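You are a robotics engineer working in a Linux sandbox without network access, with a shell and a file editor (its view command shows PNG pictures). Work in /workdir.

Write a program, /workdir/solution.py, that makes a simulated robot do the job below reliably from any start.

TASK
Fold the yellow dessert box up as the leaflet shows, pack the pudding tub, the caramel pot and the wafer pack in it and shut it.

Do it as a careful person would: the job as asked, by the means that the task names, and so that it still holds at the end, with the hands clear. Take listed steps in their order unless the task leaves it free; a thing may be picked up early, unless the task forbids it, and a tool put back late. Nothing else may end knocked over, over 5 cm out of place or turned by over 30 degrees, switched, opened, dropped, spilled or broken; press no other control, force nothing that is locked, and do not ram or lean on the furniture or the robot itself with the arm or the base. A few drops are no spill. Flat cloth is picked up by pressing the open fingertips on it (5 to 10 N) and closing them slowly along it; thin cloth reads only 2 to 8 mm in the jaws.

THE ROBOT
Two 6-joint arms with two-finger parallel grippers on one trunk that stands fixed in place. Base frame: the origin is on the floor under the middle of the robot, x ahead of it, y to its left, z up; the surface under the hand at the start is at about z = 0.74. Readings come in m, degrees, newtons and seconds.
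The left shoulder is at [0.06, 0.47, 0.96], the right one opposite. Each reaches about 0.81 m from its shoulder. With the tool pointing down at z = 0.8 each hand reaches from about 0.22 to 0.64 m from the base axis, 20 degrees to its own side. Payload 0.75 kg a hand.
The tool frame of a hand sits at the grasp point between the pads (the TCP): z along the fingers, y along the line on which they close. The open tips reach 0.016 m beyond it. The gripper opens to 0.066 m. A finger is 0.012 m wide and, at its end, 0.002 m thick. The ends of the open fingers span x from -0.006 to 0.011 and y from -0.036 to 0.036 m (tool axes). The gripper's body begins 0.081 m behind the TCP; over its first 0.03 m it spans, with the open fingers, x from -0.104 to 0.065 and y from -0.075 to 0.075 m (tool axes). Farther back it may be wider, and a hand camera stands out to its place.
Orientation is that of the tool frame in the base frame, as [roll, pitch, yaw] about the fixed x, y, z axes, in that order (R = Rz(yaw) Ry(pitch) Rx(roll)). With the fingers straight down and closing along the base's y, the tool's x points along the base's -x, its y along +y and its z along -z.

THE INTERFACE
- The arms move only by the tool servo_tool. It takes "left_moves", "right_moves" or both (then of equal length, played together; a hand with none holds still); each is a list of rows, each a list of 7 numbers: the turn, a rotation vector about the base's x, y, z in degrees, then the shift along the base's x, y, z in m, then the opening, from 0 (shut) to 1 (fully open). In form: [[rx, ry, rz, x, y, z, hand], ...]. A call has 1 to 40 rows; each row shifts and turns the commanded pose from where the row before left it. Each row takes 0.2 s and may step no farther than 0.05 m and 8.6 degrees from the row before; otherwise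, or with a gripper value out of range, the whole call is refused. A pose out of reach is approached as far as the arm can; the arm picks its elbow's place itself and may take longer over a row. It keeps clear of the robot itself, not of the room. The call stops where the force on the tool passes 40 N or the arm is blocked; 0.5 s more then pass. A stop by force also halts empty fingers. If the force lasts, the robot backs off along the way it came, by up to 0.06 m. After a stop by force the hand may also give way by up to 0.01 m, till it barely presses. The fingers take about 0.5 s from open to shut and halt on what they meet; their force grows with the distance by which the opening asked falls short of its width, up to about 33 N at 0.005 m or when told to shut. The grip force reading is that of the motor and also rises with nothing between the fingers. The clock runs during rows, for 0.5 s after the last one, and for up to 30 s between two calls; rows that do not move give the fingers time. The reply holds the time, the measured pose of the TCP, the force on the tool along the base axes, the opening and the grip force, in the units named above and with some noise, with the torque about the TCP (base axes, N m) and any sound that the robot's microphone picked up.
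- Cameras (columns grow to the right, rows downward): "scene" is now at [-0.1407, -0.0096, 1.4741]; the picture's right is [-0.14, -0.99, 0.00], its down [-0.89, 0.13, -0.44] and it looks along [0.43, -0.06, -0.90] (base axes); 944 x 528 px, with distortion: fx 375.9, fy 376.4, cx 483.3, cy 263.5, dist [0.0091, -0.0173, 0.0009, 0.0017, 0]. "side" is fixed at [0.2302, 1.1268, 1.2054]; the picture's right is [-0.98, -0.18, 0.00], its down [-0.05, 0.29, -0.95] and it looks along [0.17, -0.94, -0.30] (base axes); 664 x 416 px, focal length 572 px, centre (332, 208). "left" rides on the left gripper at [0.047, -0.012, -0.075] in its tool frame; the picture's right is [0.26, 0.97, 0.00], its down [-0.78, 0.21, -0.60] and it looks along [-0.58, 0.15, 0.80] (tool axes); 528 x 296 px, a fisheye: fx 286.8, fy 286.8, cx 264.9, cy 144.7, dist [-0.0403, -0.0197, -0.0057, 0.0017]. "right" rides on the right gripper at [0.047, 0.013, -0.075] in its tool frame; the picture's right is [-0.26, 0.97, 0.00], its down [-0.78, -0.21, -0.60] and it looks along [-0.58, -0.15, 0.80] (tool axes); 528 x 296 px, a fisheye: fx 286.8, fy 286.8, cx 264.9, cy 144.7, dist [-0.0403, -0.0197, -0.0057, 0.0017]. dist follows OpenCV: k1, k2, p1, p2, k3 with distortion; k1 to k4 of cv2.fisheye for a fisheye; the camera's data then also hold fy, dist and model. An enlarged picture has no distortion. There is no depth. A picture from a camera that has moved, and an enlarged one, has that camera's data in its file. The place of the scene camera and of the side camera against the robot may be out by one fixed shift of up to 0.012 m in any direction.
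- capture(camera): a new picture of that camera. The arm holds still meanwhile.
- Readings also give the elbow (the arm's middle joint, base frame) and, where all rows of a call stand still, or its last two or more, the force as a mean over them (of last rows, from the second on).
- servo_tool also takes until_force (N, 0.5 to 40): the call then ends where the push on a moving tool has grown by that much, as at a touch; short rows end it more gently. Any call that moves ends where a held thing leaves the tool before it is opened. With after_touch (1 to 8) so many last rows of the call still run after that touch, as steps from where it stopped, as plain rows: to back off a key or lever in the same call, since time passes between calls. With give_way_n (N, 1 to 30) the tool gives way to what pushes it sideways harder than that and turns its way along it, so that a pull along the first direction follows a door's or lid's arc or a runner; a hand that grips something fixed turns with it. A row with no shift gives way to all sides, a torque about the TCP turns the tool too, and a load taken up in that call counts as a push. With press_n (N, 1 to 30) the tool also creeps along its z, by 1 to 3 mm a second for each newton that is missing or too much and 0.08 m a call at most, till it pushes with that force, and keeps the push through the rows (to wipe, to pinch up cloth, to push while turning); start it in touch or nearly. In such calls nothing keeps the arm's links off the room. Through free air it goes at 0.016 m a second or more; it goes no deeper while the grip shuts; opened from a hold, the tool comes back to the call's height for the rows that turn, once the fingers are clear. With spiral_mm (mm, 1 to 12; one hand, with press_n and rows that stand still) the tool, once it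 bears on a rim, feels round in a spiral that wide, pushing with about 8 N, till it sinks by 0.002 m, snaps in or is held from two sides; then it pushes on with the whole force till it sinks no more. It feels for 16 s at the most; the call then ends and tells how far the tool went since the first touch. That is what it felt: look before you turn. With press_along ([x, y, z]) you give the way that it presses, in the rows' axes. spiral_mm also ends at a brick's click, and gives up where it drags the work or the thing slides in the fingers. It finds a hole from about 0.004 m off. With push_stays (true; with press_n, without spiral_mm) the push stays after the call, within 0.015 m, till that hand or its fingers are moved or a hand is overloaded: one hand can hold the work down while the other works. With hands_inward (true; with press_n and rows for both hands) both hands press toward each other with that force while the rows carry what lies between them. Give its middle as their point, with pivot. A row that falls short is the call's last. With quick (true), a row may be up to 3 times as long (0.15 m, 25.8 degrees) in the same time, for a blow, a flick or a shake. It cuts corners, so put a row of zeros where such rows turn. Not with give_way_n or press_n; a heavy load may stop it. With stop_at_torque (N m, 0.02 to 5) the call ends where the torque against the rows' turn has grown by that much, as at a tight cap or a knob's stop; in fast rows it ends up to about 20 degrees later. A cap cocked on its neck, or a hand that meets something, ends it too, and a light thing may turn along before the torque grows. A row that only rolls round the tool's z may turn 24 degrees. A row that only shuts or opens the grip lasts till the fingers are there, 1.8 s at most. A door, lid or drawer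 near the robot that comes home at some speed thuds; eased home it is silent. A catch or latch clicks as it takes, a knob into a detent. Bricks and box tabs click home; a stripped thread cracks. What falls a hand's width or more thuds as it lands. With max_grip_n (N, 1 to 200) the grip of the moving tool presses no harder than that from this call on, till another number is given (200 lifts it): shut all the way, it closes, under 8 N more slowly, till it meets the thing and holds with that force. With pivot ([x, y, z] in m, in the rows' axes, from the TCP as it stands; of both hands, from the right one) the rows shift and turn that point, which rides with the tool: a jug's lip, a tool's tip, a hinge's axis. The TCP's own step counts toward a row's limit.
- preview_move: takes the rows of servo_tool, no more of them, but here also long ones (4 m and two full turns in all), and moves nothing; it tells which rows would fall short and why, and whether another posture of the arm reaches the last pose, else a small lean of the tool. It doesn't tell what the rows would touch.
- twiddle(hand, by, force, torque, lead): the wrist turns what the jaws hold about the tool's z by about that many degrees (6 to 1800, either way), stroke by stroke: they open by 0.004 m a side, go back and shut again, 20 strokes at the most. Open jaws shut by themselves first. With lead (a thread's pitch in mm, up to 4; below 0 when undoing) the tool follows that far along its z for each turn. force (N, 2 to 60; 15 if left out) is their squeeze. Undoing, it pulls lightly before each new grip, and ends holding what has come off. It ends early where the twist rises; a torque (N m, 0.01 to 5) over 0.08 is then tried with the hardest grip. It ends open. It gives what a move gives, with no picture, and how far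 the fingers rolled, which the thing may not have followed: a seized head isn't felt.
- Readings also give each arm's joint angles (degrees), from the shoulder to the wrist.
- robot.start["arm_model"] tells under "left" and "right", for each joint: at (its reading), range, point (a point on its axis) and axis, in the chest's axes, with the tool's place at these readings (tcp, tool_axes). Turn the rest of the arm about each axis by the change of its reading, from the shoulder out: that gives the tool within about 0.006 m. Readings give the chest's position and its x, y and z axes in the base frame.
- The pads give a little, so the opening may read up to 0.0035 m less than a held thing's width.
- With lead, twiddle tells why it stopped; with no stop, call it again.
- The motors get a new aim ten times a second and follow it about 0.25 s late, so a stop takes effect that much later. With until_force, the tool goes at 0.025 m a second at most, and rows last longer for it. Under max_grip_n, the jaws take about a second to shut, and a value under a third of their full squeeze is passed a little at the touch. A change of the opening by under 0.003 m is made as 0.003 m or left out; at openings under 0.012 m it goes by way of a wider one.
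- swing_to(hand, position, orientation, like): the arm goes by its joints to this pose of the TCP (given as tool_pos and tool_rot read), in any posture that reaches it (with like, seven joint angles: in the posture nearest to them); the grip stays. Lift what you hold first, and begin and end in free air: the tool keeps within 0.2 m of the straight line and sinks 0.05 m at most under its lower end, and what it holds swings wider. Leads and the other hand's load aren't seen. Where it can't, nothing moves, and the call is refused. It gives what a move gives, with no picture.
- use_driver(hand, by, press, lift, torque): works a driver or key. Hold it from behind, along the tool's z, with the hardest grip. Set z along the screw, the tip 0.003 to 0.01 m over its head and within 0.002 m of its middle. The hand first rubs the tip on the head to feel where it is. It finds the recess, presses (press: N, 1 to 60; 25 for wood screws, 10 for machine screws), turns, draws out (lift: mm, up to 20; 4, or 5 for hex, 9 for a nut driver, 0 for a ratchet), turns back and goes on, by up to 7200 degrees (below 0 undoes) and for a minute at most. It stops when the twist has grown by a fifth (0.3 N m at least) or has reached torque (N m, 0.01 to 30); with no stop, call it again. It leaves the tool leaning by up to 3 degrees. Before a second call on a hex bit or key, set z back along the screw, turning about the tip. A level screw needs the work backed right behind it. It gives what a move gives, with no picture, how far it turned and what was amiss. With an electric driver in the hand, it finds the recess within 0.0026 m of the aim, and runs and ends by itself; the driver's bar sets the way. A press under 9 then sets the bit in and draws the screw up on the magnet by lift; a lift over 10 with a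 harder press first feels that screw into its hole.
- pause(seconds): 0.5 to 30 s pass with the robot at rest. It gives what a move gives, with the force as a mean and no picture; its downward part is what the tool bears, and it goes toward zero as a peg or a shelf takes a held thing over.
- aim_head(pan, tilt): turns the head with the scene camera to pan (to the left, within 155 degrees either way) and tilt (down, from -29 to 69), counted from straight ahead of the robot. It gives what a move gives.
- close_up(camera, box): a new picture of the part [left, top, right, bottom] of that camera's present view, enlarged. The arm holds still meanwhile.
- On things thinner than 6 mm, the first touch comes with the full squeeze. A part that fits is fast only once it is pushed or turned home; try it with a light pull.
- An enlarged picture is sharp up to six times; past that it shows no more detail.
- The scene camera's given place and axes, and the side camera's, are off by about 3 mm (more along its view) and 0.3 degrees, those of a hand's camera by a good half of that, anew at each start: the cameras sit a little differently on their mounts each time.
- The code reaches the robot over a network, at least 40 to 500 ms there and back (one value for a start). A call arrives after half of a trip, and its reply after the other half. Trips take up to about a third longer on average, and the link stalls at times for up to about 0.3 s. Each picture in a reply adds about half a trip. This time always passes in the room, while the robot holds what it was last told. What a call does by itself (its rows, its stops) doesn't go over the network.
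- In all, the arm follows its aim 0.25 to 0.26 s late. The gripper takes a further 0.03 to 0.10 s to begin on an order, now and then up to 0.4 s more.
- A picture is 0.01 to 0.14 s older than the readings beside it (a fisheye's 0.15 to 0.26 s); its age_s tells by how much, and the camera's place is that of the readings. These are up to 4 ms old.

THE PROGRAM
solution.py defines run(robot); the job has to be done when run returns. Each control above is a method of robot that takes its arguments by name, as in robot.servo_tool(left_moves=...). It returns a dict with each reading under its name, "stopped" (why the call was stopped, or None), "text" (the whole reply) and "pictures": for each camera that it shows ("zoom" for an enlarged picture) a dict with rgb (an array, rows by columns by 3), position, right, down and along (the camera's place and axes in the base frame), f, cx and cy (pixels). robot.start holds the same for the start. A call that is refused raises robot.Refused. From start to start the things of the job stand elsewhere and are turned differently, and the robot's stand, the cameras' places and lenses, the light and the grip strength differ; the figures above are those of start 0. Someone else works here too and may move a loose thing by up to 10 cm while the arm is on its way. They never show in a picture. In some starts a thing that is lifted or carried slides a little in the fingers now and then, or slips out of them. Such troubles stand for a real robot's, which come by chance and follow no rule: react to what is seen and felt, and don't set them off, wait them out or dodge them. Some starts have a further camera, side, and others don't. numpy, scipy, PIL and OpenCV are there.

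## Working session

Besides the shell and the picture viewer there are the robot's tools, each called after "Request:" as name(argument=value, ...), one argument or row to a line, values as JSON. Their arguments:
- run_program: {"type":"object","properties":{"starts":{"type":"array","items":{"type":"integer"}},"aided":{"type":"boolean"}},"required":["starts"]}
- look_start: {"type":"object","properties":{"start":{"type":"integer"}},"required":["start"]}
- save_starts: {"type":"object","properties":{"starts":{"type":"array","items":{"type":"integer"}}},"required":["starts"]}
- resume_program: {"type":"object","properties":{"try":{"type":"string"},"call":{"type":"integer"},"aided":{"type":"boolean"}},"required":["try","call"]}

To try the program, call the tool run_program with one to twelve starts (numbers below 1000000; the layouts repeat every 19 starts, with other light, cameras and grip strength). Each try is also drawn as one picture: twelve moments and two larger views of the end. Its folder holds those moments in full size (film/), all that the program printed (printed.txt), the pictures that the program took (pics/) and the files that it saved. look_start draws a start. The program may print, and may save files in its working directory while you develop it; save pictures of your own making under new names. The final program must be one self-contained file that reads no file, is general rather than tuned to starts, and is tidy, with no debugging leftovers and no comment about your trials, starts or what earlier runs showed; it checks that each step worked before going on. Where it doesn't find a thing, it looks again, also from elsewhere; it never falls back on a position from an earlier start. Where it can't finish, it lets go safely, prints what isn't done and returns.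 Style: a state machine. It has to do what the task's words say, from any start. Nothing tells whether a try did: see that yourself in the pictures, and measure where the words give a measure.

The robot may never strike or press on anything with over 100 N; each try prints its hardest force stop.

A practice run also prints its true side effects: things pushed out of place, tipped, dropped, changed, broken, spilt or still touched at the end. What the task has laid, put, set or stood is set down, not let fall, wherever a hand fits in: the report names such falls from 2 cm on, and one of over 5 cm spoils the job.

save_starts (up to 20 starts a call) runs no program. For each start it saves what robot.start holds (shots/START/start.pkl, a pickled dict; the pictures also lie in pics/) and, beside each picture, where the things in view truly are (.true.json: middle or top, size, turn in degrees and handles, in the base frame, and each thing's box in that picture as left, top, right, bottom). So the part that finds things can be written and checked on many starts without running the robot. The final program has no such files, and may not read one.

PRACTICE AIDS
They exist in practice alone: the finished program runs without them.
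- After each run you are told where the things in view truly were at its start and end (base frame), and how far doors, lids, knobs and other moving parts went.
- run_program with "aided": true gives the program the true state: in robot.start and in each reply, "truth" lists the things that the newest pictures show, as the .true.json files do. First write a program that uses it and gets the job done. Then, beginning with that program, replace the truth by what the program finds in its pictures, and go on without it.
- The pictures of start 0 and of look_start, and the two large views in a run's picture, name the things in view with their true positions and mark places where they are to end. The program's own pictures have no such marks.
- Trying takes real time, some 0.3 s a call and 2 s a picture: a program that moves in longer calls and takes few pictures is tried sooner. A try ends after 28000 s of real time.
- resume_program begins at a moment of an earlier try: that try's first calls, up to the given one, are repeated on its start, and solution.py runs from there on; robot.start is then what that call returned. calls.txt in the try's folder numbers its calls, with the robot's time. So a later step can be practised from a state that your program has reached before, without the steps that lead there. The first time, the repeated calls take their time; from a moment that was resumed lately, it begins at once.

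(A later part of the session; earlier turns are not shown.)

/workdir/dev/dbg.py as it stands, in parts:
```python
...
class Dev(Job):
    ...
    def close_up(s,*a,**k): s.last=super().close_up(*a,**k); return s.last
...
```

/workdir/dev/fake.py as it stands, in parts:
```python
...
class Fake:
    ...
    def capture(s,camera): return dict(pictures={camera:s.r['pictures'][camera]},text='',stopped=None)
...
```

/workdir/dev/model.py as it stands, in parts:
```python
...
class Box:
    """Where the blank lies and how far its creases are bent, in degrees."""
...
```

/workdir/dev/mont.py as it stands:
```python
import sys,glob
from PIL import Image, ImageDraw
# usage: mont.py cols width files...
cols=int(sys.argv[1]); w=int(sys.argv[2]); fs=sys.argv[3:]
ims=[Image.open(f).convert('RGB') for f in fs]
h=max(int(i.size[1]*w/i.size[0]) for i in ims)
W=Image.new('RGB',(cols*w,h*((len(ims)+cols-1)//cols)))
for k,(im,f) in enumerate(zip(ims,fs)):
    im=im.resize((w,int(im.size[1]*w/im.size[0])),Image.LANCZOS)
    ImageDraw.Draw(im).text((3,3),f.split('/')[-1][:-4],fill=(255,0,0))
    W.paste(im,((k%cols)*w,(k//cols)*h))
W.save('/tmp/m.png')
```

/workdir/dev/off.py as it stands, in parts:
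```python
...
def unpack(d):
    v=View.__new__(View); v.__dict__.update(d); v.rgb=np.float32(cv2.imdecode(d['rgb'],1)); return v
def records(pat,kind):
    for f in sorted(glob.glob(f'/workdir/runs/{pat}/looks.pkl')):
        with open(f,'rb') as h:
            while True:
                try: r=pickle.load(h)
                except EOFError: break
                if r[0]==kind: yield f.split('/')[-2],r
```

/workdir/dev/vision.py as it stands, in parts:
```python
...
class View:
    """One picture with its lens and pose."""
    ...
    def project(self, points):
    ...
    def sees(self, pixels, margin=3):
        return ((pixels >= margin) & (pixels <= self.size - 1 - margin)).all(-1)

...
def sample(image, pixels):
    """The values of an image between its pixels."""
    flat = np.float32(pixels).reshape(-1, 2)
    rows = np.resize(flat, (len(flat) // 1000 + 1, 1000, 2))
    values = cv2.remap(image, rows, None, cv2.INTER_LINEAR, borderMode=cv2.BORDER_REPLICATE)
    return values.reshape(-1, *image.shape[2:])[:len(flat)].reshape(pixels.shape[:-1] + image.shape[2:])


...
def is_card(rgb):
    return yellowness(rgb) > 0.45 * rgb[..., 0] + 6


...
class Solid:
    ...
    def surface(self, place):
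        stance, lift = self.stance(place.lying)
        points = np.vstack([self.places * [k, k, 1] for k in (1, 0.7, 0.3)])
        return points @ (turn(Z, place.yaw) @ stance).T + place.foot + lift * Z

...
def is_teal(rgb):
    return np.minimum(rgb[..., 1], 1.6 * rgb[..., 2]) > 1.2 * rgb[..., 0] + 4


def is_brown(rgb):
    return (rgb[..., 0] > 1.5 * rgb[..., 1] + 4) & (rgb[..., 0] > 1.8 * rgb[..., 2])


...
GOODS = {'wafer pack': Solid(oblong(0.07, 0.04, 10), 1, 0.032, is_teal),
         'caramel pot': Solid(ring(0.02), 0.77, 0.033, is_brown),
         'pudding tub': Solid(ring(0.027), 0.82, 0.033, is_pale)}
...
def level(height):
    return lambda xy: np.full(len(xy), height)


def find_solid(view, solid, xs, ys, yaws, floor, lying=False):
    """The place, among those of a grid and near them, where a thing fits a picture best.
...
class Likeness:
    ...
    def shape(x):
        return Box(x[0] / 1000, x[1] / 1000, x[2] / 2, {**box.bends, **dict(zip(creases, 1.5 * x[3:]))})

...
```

View /workdir/runs/081_start109/pics/421_left.png

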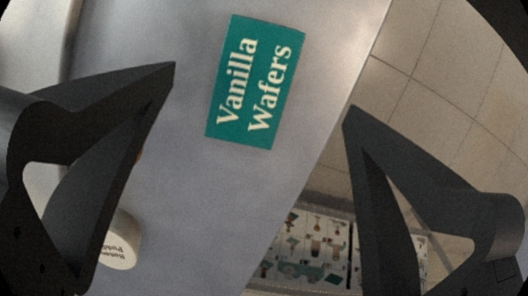

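```bash
cd /workdir/runs/081_start109; grep -v servo_tool calls.txt | awk '{printf "%s:%s ", $1, substr($4,1,3)}' | tail -c 700; echo; ls pics | grep png | awk '{printf "%s ", $1}' | sed 's/.png//g' | tail -c 700; echo; tail -3 calls.txt; wc -l calls.txt; awk 'NR>=368 && NR<=392 {printf "%s:%.1f:%s ", $1, $2-p, substr($4,1,3)} {p=$2}' calls.txt
```

```text
o 7:cap 9:cap 11:cap 13:cap 15:cap 17:cap 19:cap 21:cap 24:cap 26:cap 28:cap 30:cap 32:cap 34:cap 36:cap 38:cap 40:cap 41:clo 42:clo 44:cap 58:clo 59:clo 61:cap 76:clo 77:clo 79:cap 96:clo 97:clo 103:clo 104:clo 105:clo 107:cap 109:cap 111:cap 113:cap 115:cap 117:cap 119:cap 121:cap 124:cap 126:cap 128:cap 130:cap 132:cap 134:cap 136:cap 138:cap 140:cap 141:clo 152:clo 168:clo 181:clo 196:clo 202:clo 203:clo 217:clo 218:clo 225:clo 239:clo 240:clo 266:clo 274:clo 280:clo 298:clo 312:clo 321:clo 332:clo 341:clo 351:clo 360:clo 366:clo 367:clo 369:cap 388:clo 389:clo 390:clo 392:cap 411:clo 412:clo 414:cap 428:clo 429:clo 431:cap 445:clo 446:clo 448:cap 467:clo 468:clo 470:cap 489:clo 490:clo 
ight 050_right 053_scene 054_zoom 055_zoom 058_left 075_zoom 077_zoom 079_left 098_zoom 099_zoom 101_left 121_zoom 122_zoom 129_zoom 130_zoom 131_zoom 134_left 136_left 138_left 141_left 143_left 145_left 148_left 150_left 154_right 156_right 158_right 161_right 163_right 165_right 167_right 170_right 172_scene 173_zoom 185_zoom 203_zoom 218_zoom 234_zoom 241_zoom 242_zoom 257_zoom 258_zoom 266_zoom 281_zoom 282_zoom 310_zoom 319_zoom 325_zoom 344_zoom 359_zoom 369_zoom 381_zoom 391_zoom 402_zoom 411_zoom 418_zoom 419_zoom 421_left 441_zoom 442_zoom 443_zoom 445_left 465_zoom 466_zoom 468_left 482_zoom 483_zoom 485_left 500_zoom 501_zoom 503_left 522_zoom 523_zoom 526_left 545_zoom 546_zoom 
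488 1227.6 s servo_tool
489 1227.8 s close_up
490 1231.4 s close_up
490 calls.txt
368:4.7:ser 369:0.3:cap 370:1.4:ser 371:1.3:ser 372:1.2:ser 373:1.2:ser 374:2.0:ser 375:1.3:ser 376:1.3:ser 377:3.9:ser 378:5.8:ser 379:1.2:ser 380:1.2:ser 381:1.2:ser 382:2.6:ser 383:1.2:ser 384:1.3:ser 385:3.6:ser 386:2.0:ser 387:4.3:ser 388:0.3:clo 389:3.5:clo 390:3.4:clo 391:5.1:ser 392:0.4:cap 
```

```bash
cd /workdir; cat > solution.py <<'EOF'
def run(robot):
    print({k: v for k, v in robot.start.items() if k.startswith('left')})
    for cam in 'scene', 'left':
        r = robot.capture(camera=cam)
        for t in r.get('truth', []):
            print(cam, t)
    try:
        robot.capture(camera='side')
    except Exception as e:
        print(e)
    robot.close_up(camera='scene', box=[330, 130, 630, 330])
EOF
cd dev; python mont.py 3 520 ../runs/081_start102/pics/{516,517}_zoom.png ../runs/081_start102/pics/{519,521,524}_left.png ../runs/081_start102/pics/527_zoom.png 2>&1 | tail -2; ls ../runs/081_start102/pics | grep png | awk '$1>"440" && $1<"545"' | tr '\n' ' '
```

```text
445_zoom.png 446_zoom.png 448_left.png 465_zoom.png 466_zoom.png 469_left.png 472_zoom.png 473_zoom.png 475_left.png 494_zoom.png 495_zoom.png 497_left.png 516_zoom.png 517_zoom.png 519_left.png 521_left.png 524_left.png 526_zoom.png 527_zoom.png 529_left.png 531_left.png 533_left.png 535_zoom.png 536_zoom.png 538_left.png 540_left.png 542_left.png 544_zoom.png 
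```

Request:
resume_program(
  try="081_start109",
  call=378,
  aided=true,
)

```text
start 109: the program ran to its end; ended at 1007 s after 4 calls; force stops 0; side effects: gb wafers is still touched; picture: runs/082_start109/film.png
truly, at the start (base frame, m): yellow dessert box middle [0.387, -0.207, 0.757], turned -178.0 degrees; pudding tub middle [0.462, 0.164, 0.772], turned -69.0 degrees; yellow dessert box inside top [0.387, -0.209, 0.759], turned -178.0 degrees; caramel pot middle [0.346, 0.167, 0.772], turned 179.0 degrees; wafer pack middle [0.324, 0.101, 0.772], turned -174.0 degrees; white prep board middle [0.387, -0.209, 0.748], turned -88.0 degrees; yellow dessert box front wall middle [0.385, -0.116, 0.757], turned to -0.0 degrees (shut 90.0, open 0.0); yellow dessert box right side middle [0.272, -0.21, 0.757], turned to 0.0 degrees (shut 90.0, open 0.0); yellow dessert box back wall middle [0.39, -0.298, 0.757], turned to -0.0 degrees (shut 90.0, open 0.0); yellow dessert box wall top middle [0.384, -0.089, 0.757], turned to -0.0 degrees (shut 90.0, open 0.0); yellow dessert box right front ear middle [0.269, -0.118, 0.757], turned to -0.0 degrees (shut 90.0, open 0.0); yellow dessert box left side middle [0.503, -0.204, 0.757], turned to 0.0 degrees (shut 90.0, open 0.0); yellow dessert box inner wall middle [0.383, -0.062, 0.757], turned to 0.0 degrees (shut 90.0, open 0.0); yellow dessert box right back ear middle [0.274, -0.301, 0.757], turned to 0.0 degrees (shut 90.0, open 0.0); yellow dessert box left front ear middle [0.5, -0.111, 0.757], turned to -0.0 degrees (shut 90.0, open 0.0); yellow dessert box left back ear middle [0.505, -0.294, 0.757], turned to 0.0 degrees (shut 90.0, open 0.0)
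truly, at the end (base frame, m): yellow dessert box middle [0.408, -0.114, 0.757], turned 159.0 degrees; pudding tub middle [0.458, 0.249, 0.756], turned -69.0 degrees; yellow dessert box inside top [0.407, -0.116, 0.759], turned 159.0 degrees; caramel pot middle [0.35, 0.249, 0.756], turned 180.0 degrees; wafer pack middle [0.437, -0.013, 0.822], turned -90.0 degrees; yellow dessert box wall top middle [0.431, -0.055, 0.806], turned to 80.8 degrees (shut 90.0, open 0.0); yellow dessert box front wall middle [0.432, -0.052, 0.782], turned to 89.5 degrees (shut 90.0, open 0.0); yellow dessert box inner wall middle [0.429, -0.059, 0.783], turned to 98.2 degrees (shut 90.0, open 0.0); yellow dessert box right front ear middle [0.372, -0.033, 0.782], turned to 89.6 degrees (shut 90.0, open 0.0); yellow dessert box right side middle [0.322, -0.081, 0.782], turned to 88.8 degrees (shut 90.0, open 0.0); yellow dessert box left side middle [0.493, -0.148, 0.782], turned to 88.8 degrees (shut 90.0, open 0.0); yellow dessert box lid flap middle [0.345, -0.276, 0.902], turned to 56.0 degrees (shut 90.0, open 0.0); yellow dessert box right back ear middle [0.325, -0.149, 0.782], turned to 92.5 degrees (shut 90.0, open 0.0); yellow dessert box left back ear middle [0.446, -0.196, 0.782], turned to 92.7 degrees (shut 90.0, open 0.0); yellow dessert box back wall middle [0.376, -0.195, 0.771], turned to 35.1 degrees (shut 90.0, open 0.0); yellow dessert box lid middle [0.356, -0.247, 0.834], turned to 18.2 degrees (shut 90.0, open 0.0)
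truly, parts that move: yellow dessert box front wall turns from 90 (shut) to 0 (open) degrees: -0 at the start, -0 to 91.2 on the way, 89.5 at the end; yellow dessert box right side turns from 90 (shut) to 0 (open) degrees: 0 at the start, 0 to 147.1 on the way, 88.8 at the end; yellow dessert box back wall turns from 90 (shut) to 0 (open) degrees: -0 at the start, -3.4 to 84.6 on the way, 35.1 at the end; yellow dessert box wall top turns from 90 (shut) to 0 (open) degrees: -0 at the start, -0 to 96.7 on the way, 80.8 at the end; yellow dessert box right front ear turns from 90 (shut) to 0 (open) degrees: -0 at the start, -28 to 141.8 on the way, 89.6 at the end; yellow dessert box left side turns from 90 (shut) to 0 (open) degrees: 0 at the start, 0 to 143.3 on the way, 88.8 at the end; yellow dessert box inner wall turns from 90 (shut) to 0 (open) degrees: 0 at the start, 0 to 109.9 on the way, 98.2 at the end; yellow dessert box right back ear turns from 90 (shut) to 0 (open) degrees: 0 at the start, -28 to 170.4 on the way, 92.5 at the end
: [0.07, 0.04, 0.032], 'yaw': -90.0, 'tilt': 14, 'foot_top_z': [0.798, 0.846]}
left {'name': 'yellow dessert box wall top', 'centre': [0.431, -0.055, 0.806], 'moves': 'turns', 'axis': [0.93, -0.36, 0.0], 'pivot': [0.432, -0.052, 0.805], 'now': 80.8, 'shut_open': [90.0, 0.0]}
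left {'name': 'yellow dessert box front wall', 'centre': [0.432, -0.052, 0.782], 'moves': 'turns', 'axis': [0.93, -0.36, 0.0], 'pivot': [0.432, -0.052, 0.757], 'now': 89.5, 'shut_open': [90.0, 0.0]}
left {'name': 'yellow dessert box inner wall', 'centre': [0.429, -0.059, 0.783], 'handles': [[0.429, -0.059, 0.767]], 'moves': 'turns', 'axis': [0.93, -0.36, 0.0], 'pivot': [0.43, -0.058, 0.807], 'now': 98.2, 'shut_open': [90.0, 0.0]}
left {'name': 'yellow dessert box right front ear', 'centre': [0.372, -0.032, 0.782], 'handles': [[0.394, -0.041, 0.778]], 'moves': 'turns', 'axis': [0.02, -0.01, -1.0], 'pivot': [0.345, -0.022, 0.782], 'now': 89.6, 'shut_open': [90.0, 0.0]}
left {'name': 'yellow dessert box left front ear', 'centre': [0.489, -0.078, 0.782], 'handles': [[0.468, -0.069, 0.773]], 'moves': 'turns', 'axis': [0.02, -0.01, 1.0], 'pivot': [0.516, -0.089, 0.782], 'now': 89.6, 'shut_open': [90.0, 0.0]}
left {'name': 'yellow dessert box right side', 'centre': [0.322, -0.081, 0.782], 'moves': 'turns', 'axis': [0.36, 0.93, 0.0], 'pivot': [0.322, -0.081, 0.757], 'now': 88.8, 'shut_open': [90.0, 0.0]}
left {'name': 'yellow dessert box left side', 'centre': [0.494, -0.148, 0.782], 'moves': 'turns', 'axis': [-0.36, -0.93, 0.0], 'pivot': [0.493, -0.147, 0.757], 'now': 88.8, 'shut_open': [90.0, 0.0]}
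left {'name': 'yellow dessert box lid flap', 'centre': [0.345, -0.276, 0.902], 'handles': [[0.347, -0.272, 0.914]], 'moves': 'turns', 'axis': [-0.93, 0.36, 0.0], 'pivot': [0.343, -0.282, 0.884], 'now': 56.0, 'shut_open': [90.0, 0.0]}
left {'name': 'yellow dessert box right back ear', 'centre': [0.325, -0.149, 0.782], 'handles': [[0.344, -0.155, 0.778]], 'moves': 'turns', 'axis': [-0.02, 0.01, 1.0], 'pivot': [0.299, -0.14, 0.782], 'now': 92.5, 'shut_open': [90.0, 0.0]}
left {'name': 'yellow dessert box left back ear', 'centre': [0.446, -0.196, 0.782], 'handles': [[0.427, -0.187, 0.773]], 'moves': 'turns', 'axis': [-0.02, 0.01, -1.0], 'pivot': [0.471, -0.207, 0.782], 'now': 92.7, 'shut_open': [90.0, 0.0]}
left {'name': 'yellow dessert box back wall', 'centre': [0.376, -0.195, 0.771], 'moves': 'turns', 'axis': [-0.93, 0.36, 0.0], 'pivot': [0.384, -0.176, 0.757], 'now': 35.1, 'shut_open': [90.0, 0.0]}
```

```bash
cd /workdir; cp dev/final_v1.txt solution.py; head -c 1500 runs/082_start109/printed.txt; echo; grep -i "wafer" runs/082_start109/printed.txt; ls runs/082_start109/pics | tail; cd dev;  python mont.py 3 520 ../runs/081_start102/pics/{516,517}_zoom.png ../runs/081_start102/pics/{519,521,524}_left.png ../runs/081_start102/pics/527_zoom.png
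```

```text
{'left_tool_pos': [0.437, -0.0058, 0.8482], 'left_tool_rot': [-179.6, -10.8, -91.9], 'left_contact_force': [-8.6, 10.6, 0.9], 'left_ft_torque': [0.06, 0.08, 0.0], 'left_opening': 0.039, 'left_grip_force': 4.3, 'left_joint angles': [49.3, 55.3, 0.0, 41.9, 7.3, 74.7, 136.0], 'left_elbow': [0.2429, 0.2571, 1.0821], "left joints allow a turn about the tool's z of": [310.0, -40.0]}
scene {'name': 'yellow dessert box', 'centre': [0.408, -0.114, 0.757], 'size': [0.183, 0.133, 0.003], 'yaw': 159.0, 'tilt': 0, 'foot_top_z': [0.756, 0.759]}
scene {'name': 'pudding tub', 'centre': [0.458, 0.249, 0.756], 'size': [0.054, 0.054, 0.033], 'yaw': -69.0, 'tilt': 0, 'foot_top_z': [0.74, 0.773]}
scene {'name': 'yellow dessert box inside', 'top': [0.407, -0.116, 0.759], 'size': [0.156, 0.096], 'yaw': 159.0}
scene {'name': 'caramel pot', 'centre': [0.35, 0.249, 0.756], 'size': [0.04, 0.04, 0.033], 'yaw': 180.0, 'tilt': 0, 'foot_top_z': [0.74, 0.773]}
scene {'name': 'wafer pack', 'centre': [0.437, -0.013, 0.822], 'size': [0.07, 0.04, 0.032], 'yaw': -90.0, 'tilt': 14, 'foot_top_z': [0.798, 0.846]}
scene {'name': 'yellow dessert box wall top', 'centre': [0.431, -0.055, 0.806], 'moves': 'turns', 'axis': [0.93, -0.36, 0.0], 'pivot': [0.432, -0.052, 0.805], 'now': 80.8, 'shut_open': [90.0, 0.0]}
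scene {'name': 'yellow dessert box front wall', 'centre': [0.432, -0.052, 0.782], 'moves': 'turns', 'axis': [0.93, -0.36, 0.0], 'pivot': [0.432, -0.052, 0.757], 'now': 89.5, 'shut_open': [90.0, 0.0]}
scene {'nam
scene {'name': 'wafer pack', 'centre': [0.437, -0.013, 0.822], 'size': [0.07, 0.04, 0.032], 'yaw': -90.0, 'tilt': 14, 'foot_top_z': [0.798, 0.846]}
left {'name': 'wafer pack', 'centre': [0.437, -0.013, 0.822], 'size': [0.07, 0.04, 0.032], 'yaw': -90.0, 'tilt': 14, 'foot_top_z': [0.798, 0.846]}
433_scene.json
433_scene.png
434_left.json
434_left.png
435_side.json
435_side.png
436_zoom.json
436_zoom.png
```

View /tmp/m.png

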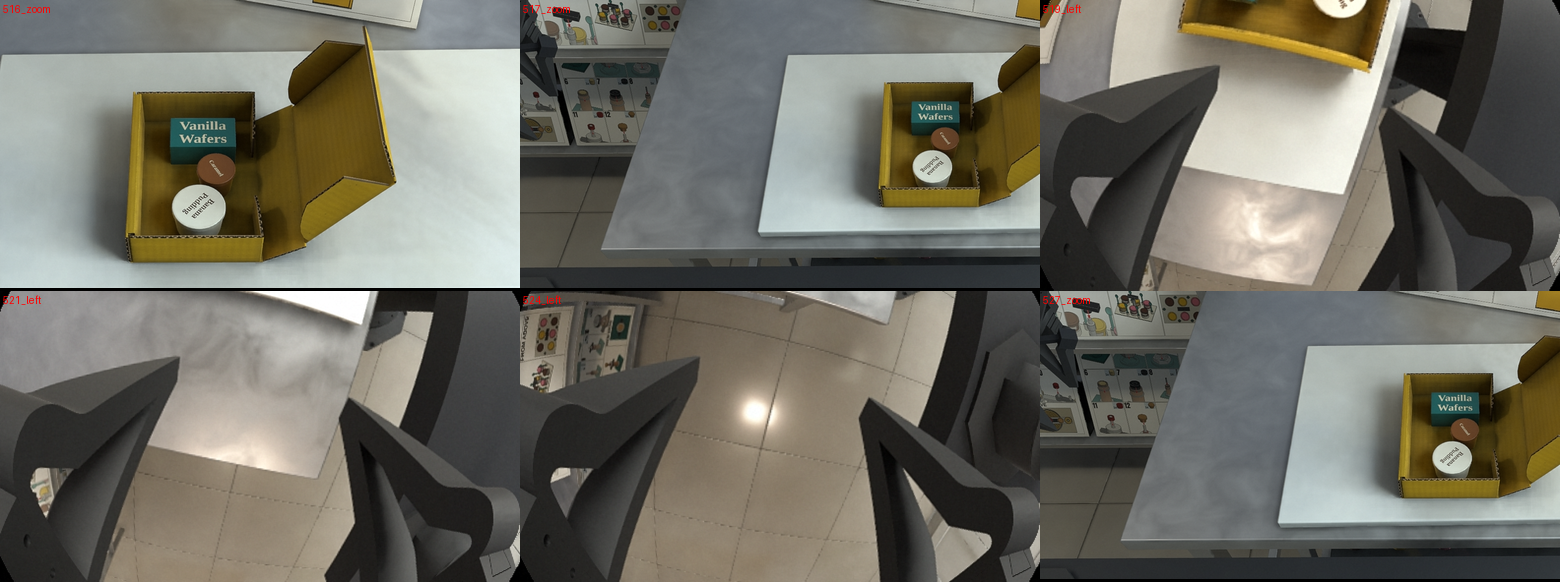

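```bash
cd /workdir/dev; cat off.py; ls ../shots | tr '\n' ' '; ls ../shots/$(ls ../shots | head -1) ../shots/$(ls ../shots | head -1)/pics; cat an42.py | head -40; cat b.sh dry.sh final.sh
```

```text
"""offline helpers: records from looks.pkl"""
import pickle,glob,cv2,numpy as np,os,sys
src=''.join(open(f'/workdir/dev/{f}.py').read() for f in('core','model','vision','eyes','act','carry','job')); exec(src)
np.set_printoptions(precision=1,suppress=True,linewidth=200)
def unpack(d):
    v=View.__new__(View); v.__dict__.update(d); v.rgb=np.float32(cv2.imdecode(d['rgb'],1)); return v
def records(pat,kind):
    for f in sorted(glob.glob(f'/workdir/runs/{pat}/looks.pkl')):
        with open(f,'rb') as h:
            while True:
                try: r=pickle.load(h)
                except EOFError: break
                if r[0]==kind: yield f.split('/')[-2],r
0 1 10 11 12 13 14 15 16 17 18 2 3 4 5 6 7 8 9 ../shots/0:
pics
start.pkl

../shots/0/pics:
000_left.json
000_left.png
000_left.true.json
000_right.json
000_right.png
000_right.true.json
000_scene.json
000_scene.png
000_scene.true.json
000_side.json
000_side.png
000_side.true.json
from off import *
import warnings; warnings.simplefilter('error')
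pat=sys.argv[1]
for run,r in records(pat,'goods'):
    _,n,state,pv,box,board,end,bias,seen=r
    if len(sys.argv)>2 and str(n) not in sys.argv[2:]: continue
    e=Eyes.__new__(Eyes); e.box=Box(**box); e.board=Place(*board); e.table_end=end; v=unpack(pv)
    if v.fisheye: continue
    x,y,_=e.board.foot; xs,ys=np.arange(x-0.22,x+0.22,0.004),np.arange(e.box.y-0.07,y+end,0.004); out=[]
    for k in GOODS:
        p=e.find_anywhere(v,k,xs,ys); t=seen.get(k)
        d=p and t and np.linalg.norm((p.foot[:2]-t['centre'][:2])*1000-bias)
        out.append(f'{k[:3]} '+(f's{p.score:.2f}{"L"*p.lying} z{p.foot[2]:.3f} d{d if d is None else round(d,1)}' if p else 'None')+(' <<<<' if not p or (d or 0)>4 else ''))
    print(run,n,state,*out,flush=True)
#!/bin/bash
# b.sh 'python settings' : build the dev solution
cd /workdir/dev; echo "$1" > /tmp/set.py; cat core.py model.py vision.py eyes.py act.py carry.py job.py dbg.py /tmp/set.py > ../solution.py; python -m pyflakes ../solution.py 2>/dev/null | head; python -c "compile(open('../solution.py').read(),'s','exec')"
#!/bin/bash
cd /workdir/dev; echo $1 | tr ' ' '\n' | xargs -P2 -I{} sh -c 'OMP_NUM_THREADS=1 DRYRUN=1 python fake.py {} > /tmp/dry{}.txt 2>&1'; for k in $1; do echo "-- $k"; uniq /tmp/dry$k.txt | cut -c1-220 | head -${N:-20}; done
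#!/bin/bash
cd /workdir/dev; cat core.py model.py vision.py eyes.py act.py carry.py job.py > ../solution.py; python -m pyflakes ../solution.py 2>/dev/null | head; python -c "compile(open('../solution.py').read(),'s','exec')"; wc ../solution.py
```

```bash
cd /workdir/dev; cat > /tmp/c.py <<'EOF'
exec(open('off.py').read())
import json
from PIL import Image
def load(path):
    d = json.load(open(path + '.json')); d['rgb'] = np.array(Image.open(path + '.png').convert('RGB')); return View(d)
v = load('../runs/081_start102/pics/517_zoom')
px = v.project(np.array([[0.391, -0.026, 0.792]]))[0]; print(px, v.size)
x, y = px.astype(int)
print(np.median(v.rgb[y-12:y+12, x-12:x+12].reshape(-1, 3), 0), is_brown(v.rgb[y-12:y+12, x-12:x+12]).mean())
s = GOODS['caramel pot']
xs, ys = 0.39 + np.arange(-0.072, 0.073, 0.004), -0.005 + np.arange(-0.048, 0.045, 0.004)
print(find_solid(v, s, xs, ys, [0], level(0.759)))
s.coloured = lambda rgb: np.ones(rgb.shape[:2], bool)
print(find_solid(v, s, xs, ys, [0], level(0.759)))
print(find_solid(v, s, 0.391+np.arange(-0.016,0.017,0.004), -0.026+np.arange(-0.016,0.017,0.004), [0], level(0.759)))
EOF
python /tmp/c.py
```

```text
[774.8 249.3] [944 523]
[102.  67.  40.] 0.008680555555555556
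Place(foot=None, yaw=0, lying=False, score=0)
Place(foot=array([ 0.4, -0. ,  0.8]), yaw=np.float64(0.0), lying=False, score=np.float64(0.5810592765613691))
Place(foot=array([ 0.4, -0. ,  0.8]), yaw=np.float64(0.0), lying=False, score=np.float64(0.5810592765613692))
```

Request:
save_starts(
  starts=[5000,5001,5002,5003,5004,5005,5006,5007,5008,5009,5010,5011,5012,5013,5014,5015,5016,5017,5018,5019],
)

```text
shots/5000: start.pkl, pics/000_scene.true.json, pics/000_right.true.json, pics/000_left.true.json, pics/000_side.true.json
shots/5001: start.pkl, pics/000_scene.true.json, pics/000_right.true.json, pics/000_left.true.json, pics/000_side.true.json
shots/5002: start.pkl, pics/000_scene.true.json, pics/000_right.true.json, pics/000_left.true.json, pics/000_side.true.json
shots/5003: start.pkl, pics/000_scene.true.json, pics/000_right.true.json, pics/000_left.true.json, pics/000_side.true.json
shots/5004: start.pkl, pics/000_scene.true.json, pics/000_right.true.json, pics/000_left.true.json, pics/000_side.true.json
shots/5005: start.pkl, pics/000_scene.true.json, pics/000_right.true.json, pics/000_left.true.json, pics/000_side.true.json
shots/5006: start.pkl, pics/000_scene.true.json, pics/000_right.true.json, pics/000_left.true.json, pics/000_side.true.json
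shots/5007: start.pkl, pics/000_scene.true.json, pics/000_right.true.json, pics/000_left.true.json, pics/000_side.true.json
shots/5008: start.pkl, pics/000_scene.true.json, pics/000_right.true.json, pics/000_left.true.json, pics/000_side.true.json
shots/5009: start.pkl, pics/000_scene.true.json, pics/000_right.true.json, pics/000_left.true.json, pics/000_side.true.json
shots/5010: start.pkl, pics/000_scene.true.json, pics/000_right.true.json, pics/000_left.true.json, pics/000_side.true.json
shots/5011: start.pkl, pics/000_scene.true.json, pics/000_right.true.json, pics/000_left.true.json, pics/000_side.true.json
shots/5012: start.pkl, pics/000_scene.true.json, pics/000_right.true.json, pics/000_left.true.json, pics/000_side.true.json
shots/5013: start.pkl, pics/000_scene.true.json, pics/000_right.true.json, pics/000_left.true.json, pics/000_side.true.json
shots/5014: start.pkl, pics/000_scene.true.json, pics/000_right.true.json, pics/000_left.true.json, pics/000_side.true.json
shots/5015: start.pkl, pics/000_scene.true.json, pics/000_right.true.json, pics/000_left.true.json, pics/000_side.true.json
shots/5016: start.pkl, pics/000_scene.true.json, pics/000_right.true.json, pics/000_left.true.json, pics/000_side.true.json
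shots/5017: start.pkl, pics/000_scene.true.json, pics/000_right.true.json, pics/000_left.true.json, pics/000_side.true.json
shots/5018: start.pkl, pics/000_scene.true.json, pics/000_right.true.json, pics/000_left.true.json, pics/000_side.true.json
shots/5019: start.pkl, pics/000_scene.true.json, pics/000_right.true.json, pics/000_left.true.json, pics/000_side.true.json
```

Request:
save_starts(
  starts=[5020,5021,5022,5023,5024,5025,5026,5027,5028,5029,5030,5031,5032,5033,5034,5035,5036,5037,5038,5039],
)

```text
shots/5020: start.pkl, pics/000_scene.true.json, pics/000_right.true.json, pics/000_left.true.json, pics/000_side.true.json
shots/5021: start.pkl, pics/000_scene.true.json, pics/000_right.true.json, pics/000_left.true.json, pics/000_side.true.json
shots/5022: start.pkl, pics/000_scene.true.json, pics/000_right.true.json, pics/000_left.true.json, pics/000_side.true.json
shots/5023: start.pkl, pics/000_scene.true.json, pics/000_right.true.json, pics/000_left.true.json, pics/000_side.true.json
shots/5024: start.pkl, pics/000_scene.true.json, pics/000_right.true.json, pics/000_left.true.json, pics/000_side.true.json
shots/5025: start.pkl, pics/000_scene.true.json, pics/000_right.true.json, pics/000_left.true.json, pics/000_side.true.json
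shots/5026: start.pkl, pics/000_scene.true.json, pics/000_right.true.json, pics/000_left.true.json, pics/000_side.true.json
shots/5027: start.pkl, pics/000_scene.true.json, pics/000_right.true.json, pics/000_left.true.json, pics/000_side.true.json
shots/5028: start.pkl, pics/000_scene.true.json, pics/000_right.true.json, pics/000_left.true.json, pics/000_side.true.json
shots/5029: start.pkl, pics/000_scene.true.json, pics/000_right.true.json, pics/000_left.true.json, pics/000_side.true.json
shots/5030: start.pkl, pics/000_scene.true.json, pics/000_right.true.json, pics/000_left.true.json, pics/000_side.true.json
shots/5031: start.pkl, pics/000_scene.true.json, pics/000_right.true.json, pics/000_left.true.json, pics/000_side.true.json
shots/5032: start.pkl, pics/000_scene.true.json, pics/000_right.true.json, pics/000_left.true.json, pics/000_side.true.json
shots/5033: start.pkl, pics/000_scene.true.json, pics/000_right.true.json, pics/000_left.true.json, pics/000_side.true.json
shots/5034: start.pkl, pics/000_scene.true.json, pics/000_right.true.json, pics/000_left.true.json, pics/000_side.true.json
shots/5035: start.pkl, pics/000_scene.true.json, pics/000_right.true.json, pics/000_left.true.json, pics/000_side.true.json
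shots/5036: start.pkl, pics/000_scene.true.json, pics/000_right.true.json, pics/000_left.true.json, pics/000_side.true.json
shots/5037: start.pkl, pics/000_scene.true.json, pics/000_right.true.json, pics/000_left.true.json, pics/000_side.true.json
shots/5038: start.pkl, pics/000_scene.true.json, pics/000_right.true.json, pics/000_left.true.json, pics/000_side.true.json
shots/5039: start.pkl, pics/000_scene.true.json, pics/000_right.true.json, pics/000_left.true.json, pics/000_side.true.json
```

Request:
save_starts(
  starts=[5040,5041,5042,5043,5044,5045,5046,5047,5048,5049,5050,5051,5052,5053,5054,5055,5056,5057,5058,5059],
)

```text
shots/5040: start.pkl, pics/000_scene.true.json, pics/000_right.true.json, pics/000_left.true.json, pics/000_side.true.json
shots/5041: start.pkl, pics/000_scene.true.json, pics/000_right.true.json, pics/000_left.true.json, pics/000_side.true.json
shots/5042: start.pkl, pics/000_scene.true.json, pics/000_right.true.json, pics/000_left.true.json, pics/000_side.true.json
shots/5043: start.pkl, pics/000_scene.true.json, pics/000_right.true.json, pics/000_left.true.json, pics/000_side.true.json
shots/5044: start.pkl, pics/000_scene.true.json, pics/000_right.true.json, pics/000_left.true.json, pics/000_side.true.json
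shots/5045: start.pkl, pics/000_scene.true.json, pics/000_right.true.json, pics/000_left.true.json, pics/000_side.true.json
shots/5046: start.pkl, pics/000_scene.true.json, pics/000_right.true.json, pics/000_left.true.json, pics/000_side.true.json
shots/5047: start.pkl, pics/000_scene.true.json, pics/000_right.true.json, pics/000_left.true.json, pics/000_side.true.json
shots/5048: start.pkl, pics/000_scene.true.json, pics/000_right.true.json, pics/000_left.true.json, pics/000_side.true.json
shots/5049: start.pkl, pics/000_scene.true.json, pics/000_right.true.json, pics/000_left.true.json, pics/000_side.true.json
shots/5050: start.pkl, pics/000_scene.true.json, pics/000_right.true.json, pics/000_left.true.json, pics/000_side.true.json
shots/5051: start.pkl, pics/000_scene.true.json, pics/000_right.true.json, pics/000_left.true.json, pics/000_side.true.json
shots/5052: start.pkl, pics/000_scene.true.json, pics/000_right.true.json, pics/000_left.true.json, pics/000_side.true.json
shots/5053: start.pkl, pics/000_scene.true.json, pics/000_right.true.json, pics/000_left.true.json, pics/000_side.true.json
shots/5054: start.pkl, pics/000_scene.true.json, pics/000_right.true.json, pics/000_left.true.json, pics/000_side.true.json
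shots/5055: start.pkl, pics/000_scene.true.json, pics/000_right.true.json, pics/000_left.true.json, pics/000_side.true.json
shots/5056: start.pkl, pics/000_scene.true.json, pics/000_right.true.json, pics/000_left.true.json, pics/000_side.true.json
shots/5057: start.pkl, pics/000_scene.true.json, pics/000_right.true.json, pics/000_left.true.json, pics/000_side.true.json
shots/5058: start.pkl, pics/000_scene.true.json, pics/000_right.true.json, pics/000_left.true.json, pics/000_side.true.json
shots/5059: start.pkl, pics/000_scene.true.json, pics/000_right.true.json, pics/000_left.true.json, pics/000_side.true.json
```

```bash
cd /workdir/dev; cat > an43.py <<'EOF'
from off import *
import json
from PIL import Image
def load(path):
    d = json.load(open(path + '.json')); d['rgb'] = np.array(Image.open(path + '.png').convert('RGB')); return View(d)
if __name__=='__main__':
    rows={}; tiles=[]
    for f in sorted(glob.glob('../shots/*/pics/000_scene.png')):
        v=load(f[:-4]); T=json.load(open(f[:-4]+'.true.json')); T=T if isinstance(T,list) else T.get('things',T)
        for t in T:
            if t['name'] in GOODS or t['name']=='yellow dessert box':
                c=np.array(t['centre'])+(0,0,t['size'][2]/2)
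                r=0.3*min(t['size'][:2]); pts=c+np.array([(a,b,0) for a in np.linspace(-r,r,5) for b in np.linspace(-r,r,5)])
                px=v.project(pts)
                if v.sees(px).all():
                    rows.setdefault(t['name'],[]).append((f.split('/')[2],np.median(sample(v.rgb,px),0), t.get('tilt')))
        tiles.append(cv2.resize(np.uint8(v.rgb[60:420,230:730]),(156,112),interpolation=cv2.INTER_AREA))
    np.set_printoptions(precision=2)
    for k,r in rows.items():
        c=np.array([x[1] for x in r]); print(k,len(c))
        for nm,val in (('R',c[:,0]),('G/R',c[:,1]/c[:,0]),('B/R',c[:,2]/c[:,0]),('B/G',c[:,2]/c[:,1])): print('  ',nm,np.percentile(val,[0,5,50,95,100]))
        f=GOODS[k].coloured if k in GOODS else is_card
        print('   fail',[(x[0],x[1].astype(int).tolist()) for x in r if not f(x[1][None])[0]])
    tiles+=[np.zeros_like(tiles[0])]*(80-len(tiles))
    Image.fromarray(np.vstack([np.hstack(tiles[i:i+10]) for i in range(0,80,10)])).save('/tmp/m.png')
EOF
python an43.py
```

```text
yellow dessert box 79
   R [152.05 165.7  215.11 253.48 254.72]
   G/R [0.71 0.73 0.78 0.88 0.97]
   B/R [0.2  0.21 0.25 0.37 0.48]
   B/G [0.27 0.28 0.32 0.43 0.49]
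   fail []
pudding tub 79
   R [181.23 195.05 239.38 254.59 255.  ]
   G/R [0.86 0.9  0.96 1.02 1.04]
   B/R [0.72 0.77 0.86 0.99 1.  ]
   B/G [0.81 0.85 0.91 0.98 1.  ]
   fail []
caramel pot 79
   R [ 60.33 119.2  146.36 191.15 206.38]
   G/R [0.53 0.55 0.6  0.65 0.76]
   B/R [0.2  0.27 0.34 0.42 0.73]
   B/G [0.38 0.48 0.56 0.65 0.97]
   fail [('5032', [60, 45, 44]), ('5033', [190, 129, 84]), ('5045', [124, 83, 58]), ('5046', [126, 83, 51])]
wafer pack 79
   R [ 36.94  61.44  95.78 131.52 150.79]
   G/R [0.86 1.26 1.44 1.82 2.68]
   B/R [0.75 1.08 1.29 1.68 2.55]
   B/G [0.77 0.83 0.89 0.97 1.09]
   fail [('5010', [53, 46, 40]), ('5029', [36, 37, 41])]
```

View /tmp/m.png

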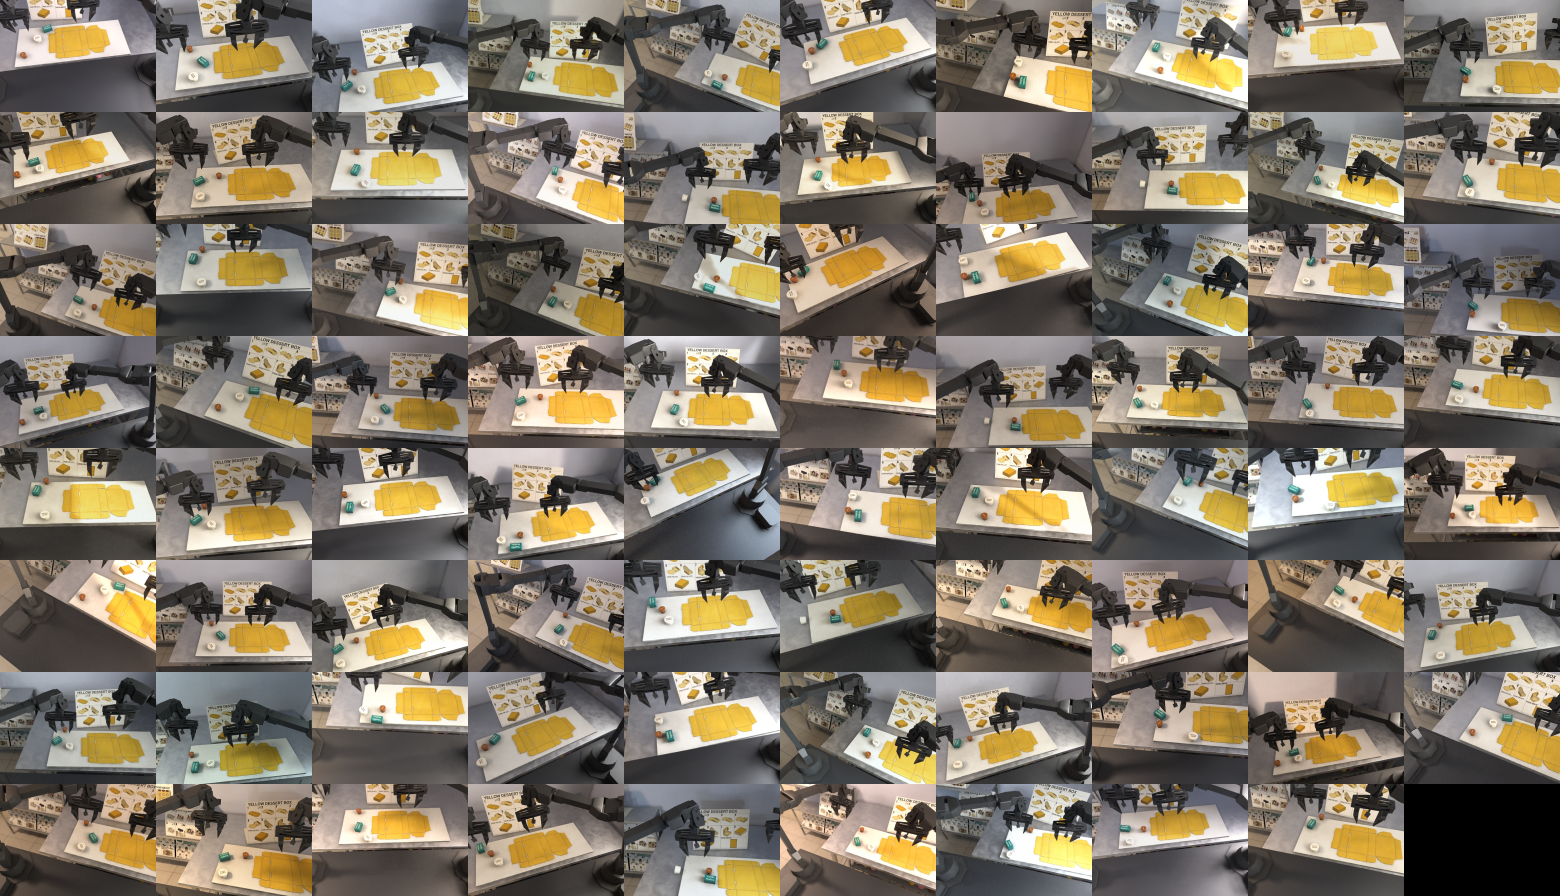

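```bash
cd /workdir/dev; cat > /tmp/c.py <<'EOF'
import sys; sys.path.insert(0,'/workdir/dev')
from an43 import *
np.set_printoptions(precision=2)
H=[];C=[];W=[];T=[]
def add(v,name,c,size,tag):
    c=np.array(c)+(0,0,size/2); r={'caramel pot':0.012,'pudding tub':0.016,'wafer pack':0.012}[name]
    px=v.project(c+np.array([(a,b,0) for a in np.linspace(-r,r,7) for b in np.linspace(-r,r,7)]))
    if v.sees(px).all(): {'caramel pot':H,'wafer pack':W,'pudding tub':T}[name].append((tag,np.median(sample(v.rgb,px),0)))
for f in sorted(glob.glob('../shots/*/pics/000_scene.png')):
    v=load(f[:-4])
    TT=json.load(open(f[:-4]+'.true.json')); TT=TT if isinstance(TT,list) else TT.get('things',TT)
    for t in TT:
        if t['name'] in GOODS and t['tilt']<10: add(v,t['name'],t['centre'],0.033,f.split('/')[2])
for pat in '076*','077*':
  for run,r in records(pat,'goods'):
    _,n,state,pv,box,board,end,bias,seen=r; v=unpack(pv)
    for k,t in seen.items():
        if k in GOODS and t.get('tilt',0)<10 and not v.fisheye: add(v,k,np.array(t['centre'])+np.r_[bias,0]/1000,0.033,f'{run}:{n}:{state}')
    if state=='pack' and not v.fisheye:
        b=Box(**box); px=v.project(b.surface()); c=sample(v.rgb,px[v.sees(px)]); c=c[is_card(c)]
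        C.append(np.percentile((c[:,1]-c[:,2])/(c[:,0]-c[:,2]),[1,5,20,50]))
for nm,L in ('pot',H),('wafer',W),('tub',T):
    c=np.array([x[1] for x in L]); print(nm,len(c))
    for n2,val in (('hue',(c[:,1]-c[:,2])/(c[:,0]-c[:,2]+1e-3)),('R/B',c[:,0]/c[:,2]),('G/R',c[:,1]/c[:,0]),('min/max',c.min(1)/c.max(1)),('min',c.min(1))): print('  ',n2,np.percentile(val,[0,1,5,50,95,99,100]))
print(np.percentile(C,[0,50,100],axis=0))
print([(t,c.astype(int).tolist()) for t,c in H if (c[1]-c[2])/(c[0]-c[2])>0.46 or c[0]<2*c[2]])
print([(t,c.astype(int).tolist()) for t,c in W if not is_teal(c[None])[0] or c[1]<1.33*c[0]])
EOF
python /tmp/c.py; cat ../runs/081_start113/printed.txt; ls ../runs/081_start113/pics | grep zoom.png | tail -32 | tr '\n' ' '
```

```text
pot 213
   hue [0.06 0.33 0.35 0.38 0.43 0.44 0.45]
   R/B [1.34 2.19 2.5  3.09 3.85 4.92 4.96]
   G/R [0.52 0.52 0.54 0.58 0.62 0.66 0.76]
   min/max [0.2  0.2  0.26 0.32 0.4  0.46 0.75]
   min [17.29 20.07 23.56 36.69 58.42 66.66 88.52]
wafer 213
   hue [-320.46  -41.65   -4.19   -0.59    0.14   13.1    56.85]
   R/B [0.45 0.53 0.61 0.8  1.   1.05 1.36]
   G/R [0.84 1.09 1.19 1.4  1.81 2.11 2.34]
   min/max [0.43 0.47 0.55 0.71 0.83 0.88 0.91]
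   min [ 28.28  30.31  40.34  71.94 116.65 139.03 150.33]
tub 200
   hue [-74.56   0.49   0.51   0.6    0.95   1.92   5.35]
   R/B [1.   1.01 1.05 1.2  1.3  1.33 1.38]
   G/R [0.87 0.88 0.89 0.93 1.   1.02 1.05]
   min/max [0.73 0.75 0.77 0.83 0.95 0.99 1.  ]
   min [101.18 108.73 112.89 165.79 232.63 250.67 253.94]
[[0.48 0.54 0.59 0.63]
 [0.55 0.58 0.63 0.66]
 [0.6  0.63 0.67 0.71]]
[('5032', [60, 46, 45])]
[('0', [124, 164, 155]), ('15', [141, 187, 166]), ('4', [139, 183, 168]), ('5001', [96, 116, 100]), ('5005', [101, 130, 111]), ('5010', [53, 45, 39]), ('5018', [116, 153, 132]), ('5020', [77, 101, 90]), ('5029', [37, 38, 41]), ('5044', [102, 131, 116]), ('5055', [102, 135, 111]), ('5058', [106, 135, 113]), ('6', [150, 189, 160]), ('076_start22:345:pack', [58, 76, 64]), ('076_start22:365:pack', [56, 75, 64]), ('076_start22:384:pack', [57, 75, 64]), ('076_start24:360:pack', [60, 76, 69]), ('076_start25:41:survey', [89, 118, 102]), ('076_start25:343:pack', [93, 116, 96]), ('076_start25:360:pack', [92, 115, 96]), ('076_start25:380:pack', [90, 113, 95]), ('076_start28:41:survey', [94, 120, 104]), ('076_start28:321:pack', [94, 113, 93]), ('076_start28:336:pack', [94, 113, 95]), ('076_start28:352:pack', [94, 114, 94]), ('076_start31:92:clear_space', [74, 90, 82]), ('076_start32:61:clear_space', [71, 91, 82]), ('076_start32:81:clear_space', [72, 91, 81]), ('076_start32:102:clear_space', [78, 99, 84]), ('076_start32:371:pack', [79, 93, 75]), ('076_start32:391:pack', [76, 90, 74]), ('076_start32:411:pack', [73, 88, 74]), ('076_start33:41:survey', [71, 90, 78]), ('076_start33:62:clear_space', [75, 85, 72]), ('076_start33:81:clear_space', [74, 81, 72]), ('076_start33:367:pack', [58, 70, 65]), ('076_start33:388:pack', [58, 71, 64]), ('076_start33:406:pack', [56, 70, 64]), ('076_start34:41:survey',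 [89, 99, 87]), ('076_start35:61:clear_space', [77, 97, 83]), ('076_start35:103:clear_space', [78, 101, 84]), ('077_start31:364:pack', [59, 77, 67]), ('077_start31:386:pack', [56, 74, 64]), ('077_start31:401:pack', [57, 75, 65]), ('077_start34:41:survey', [83, 98, 89]), ('077_start34:329:pack', [73, 91, 83]), ('077_start34:369:pack', [66, 82, 73]), ('077_start38:339:pack', [41, 50, 45]), ('077_start38:359:pack', [42, 51, 45]), ('077_start38:379:pack', [42, 51, 46]), ('077_start42:41:survey', [92, 112, 93]), ('077_start42:48:clear_space', [90, 109, 92]), ('077_start42:88:clear_space', [90, 106, 90]), ('077_start42:380:pack', [57, 71, 63]), ('077_start42:402:pack', [57, 72, 62]), ('077_start42:419:pack', [60, 71, 62]), ('077_start43:41:survey', [78, 98, 85]), ('077_start43:64:clear_space', [72, 91, 76]), ('077_start43:79:clear_space', [72, 87, 73]), ('077_start43:359:pack', [55, 70, 59]), ('077_start43:379:pack', [58, 71, 60]), ('077_start43:398:pack', [58, 72, 61]), ('077_start43:420:pack', [57, 73, 61]), ('077_start45:390:pack', [64, 77, 66]), ('077_start45:413:pack', [62, 76, 66]), ('077_start45:432:pack', [63, 77, 66]), ('077_start55:382:pack', [81, 93, 77]), ('077_start55:403:pack', [71, 84, 70]), ('077_start55:423:pack', [71, 84, 71])]
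fold_wings: a pose was out of reach
fold_wings: a pose was out of reach
fold_wings: a pose was out of reach
The box is folded, packed and shut.
195_zoom.png 209_zoom.png 223_zoom.png 239_zoom.png 245_zoom.png 246_zoom.png 262_zoom.png 263_zoom.png 271_zoom.png 285_zoom.png 286_zoom.png 310_zoom.png 316_zoom.png 323_zoom.png 340_zoom.png 353_zoom.png 363_zoom.png 389_zoom.png 399_zoom.png 411_zoom.png 421_zoom.png 427_zoom.png 428_zoom.png 447_zoom.png 448_zoom.png 466_zoom.png 467_zoom.png 487_zoom.png 488_zoom.png 499_zoom.png 534_zoom.png 535_zoom.png 
```

```bash
cd /workdir/dev; python mont.py 3 520 ../runs/081_start113/pics/{340,353,363,389,399,411,488,534,535}_zoom.png; awk '{printf "%s:%.1f:%s ", $1, $2-p, substr($4,1,3); p=$2}' ../runs/081_start113/calls.txt | tr ' ' '\n' | sed -n 305,370p | tr '\n' ' '
```

```text
305:6.9:ser 306:2.6:ser 307:4.9:ser 308:4.3:ser 309:8.2:ser 310:2.1:ser 311:2.7:ser 312:2.1:ser 313:4.5:ser 314:0.4:clo 315:8.6:ser 316:1.2:ser 317:2.6:ser 318:3.2:ser 319:5.7:ser 320:5.9:ser 321:3.8:ser 322:1.2:swi 323:1.1:swi 324:2.4:ser 325:1.1:swi 326:1.1:swi 327:1.2:ser 328:1.1:swi 329:1.1:swi 330:2.5:ser 331:1.1:swi 332:1.1:swi 333:1.2:ser 334:1.2:swi 335:1.1:swi 336:2.7:ser 337:3.6:ser 338:0.4:clo 339:8.3:ser 340:1.3:ser 341:2.6:ser 342:3.7:ser 343:3.9:ser 344:5.1:ser 345:2.7:ser 346:2.1:ser 347:5.0:ser 348:0.4:clo 349:7.8:ser 350:1.4:ser 351:2.5:ser 352:3.5:ser 353:4.1:ser 354:4.2:ser 355:4.1:ser 356:4.2:ser 357:2.1:ser 358:4.6:ser 359:0.4:clo 360:7.2:ser 361:3.7:ser 362:8.3:ser 363:2.4:ser 364:4.0:ser 365:2.9:ser 366:2.1:ser 367:3.6:ser 368:0.5:clo 369:7.5:ser 370:2.9:ser 
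```

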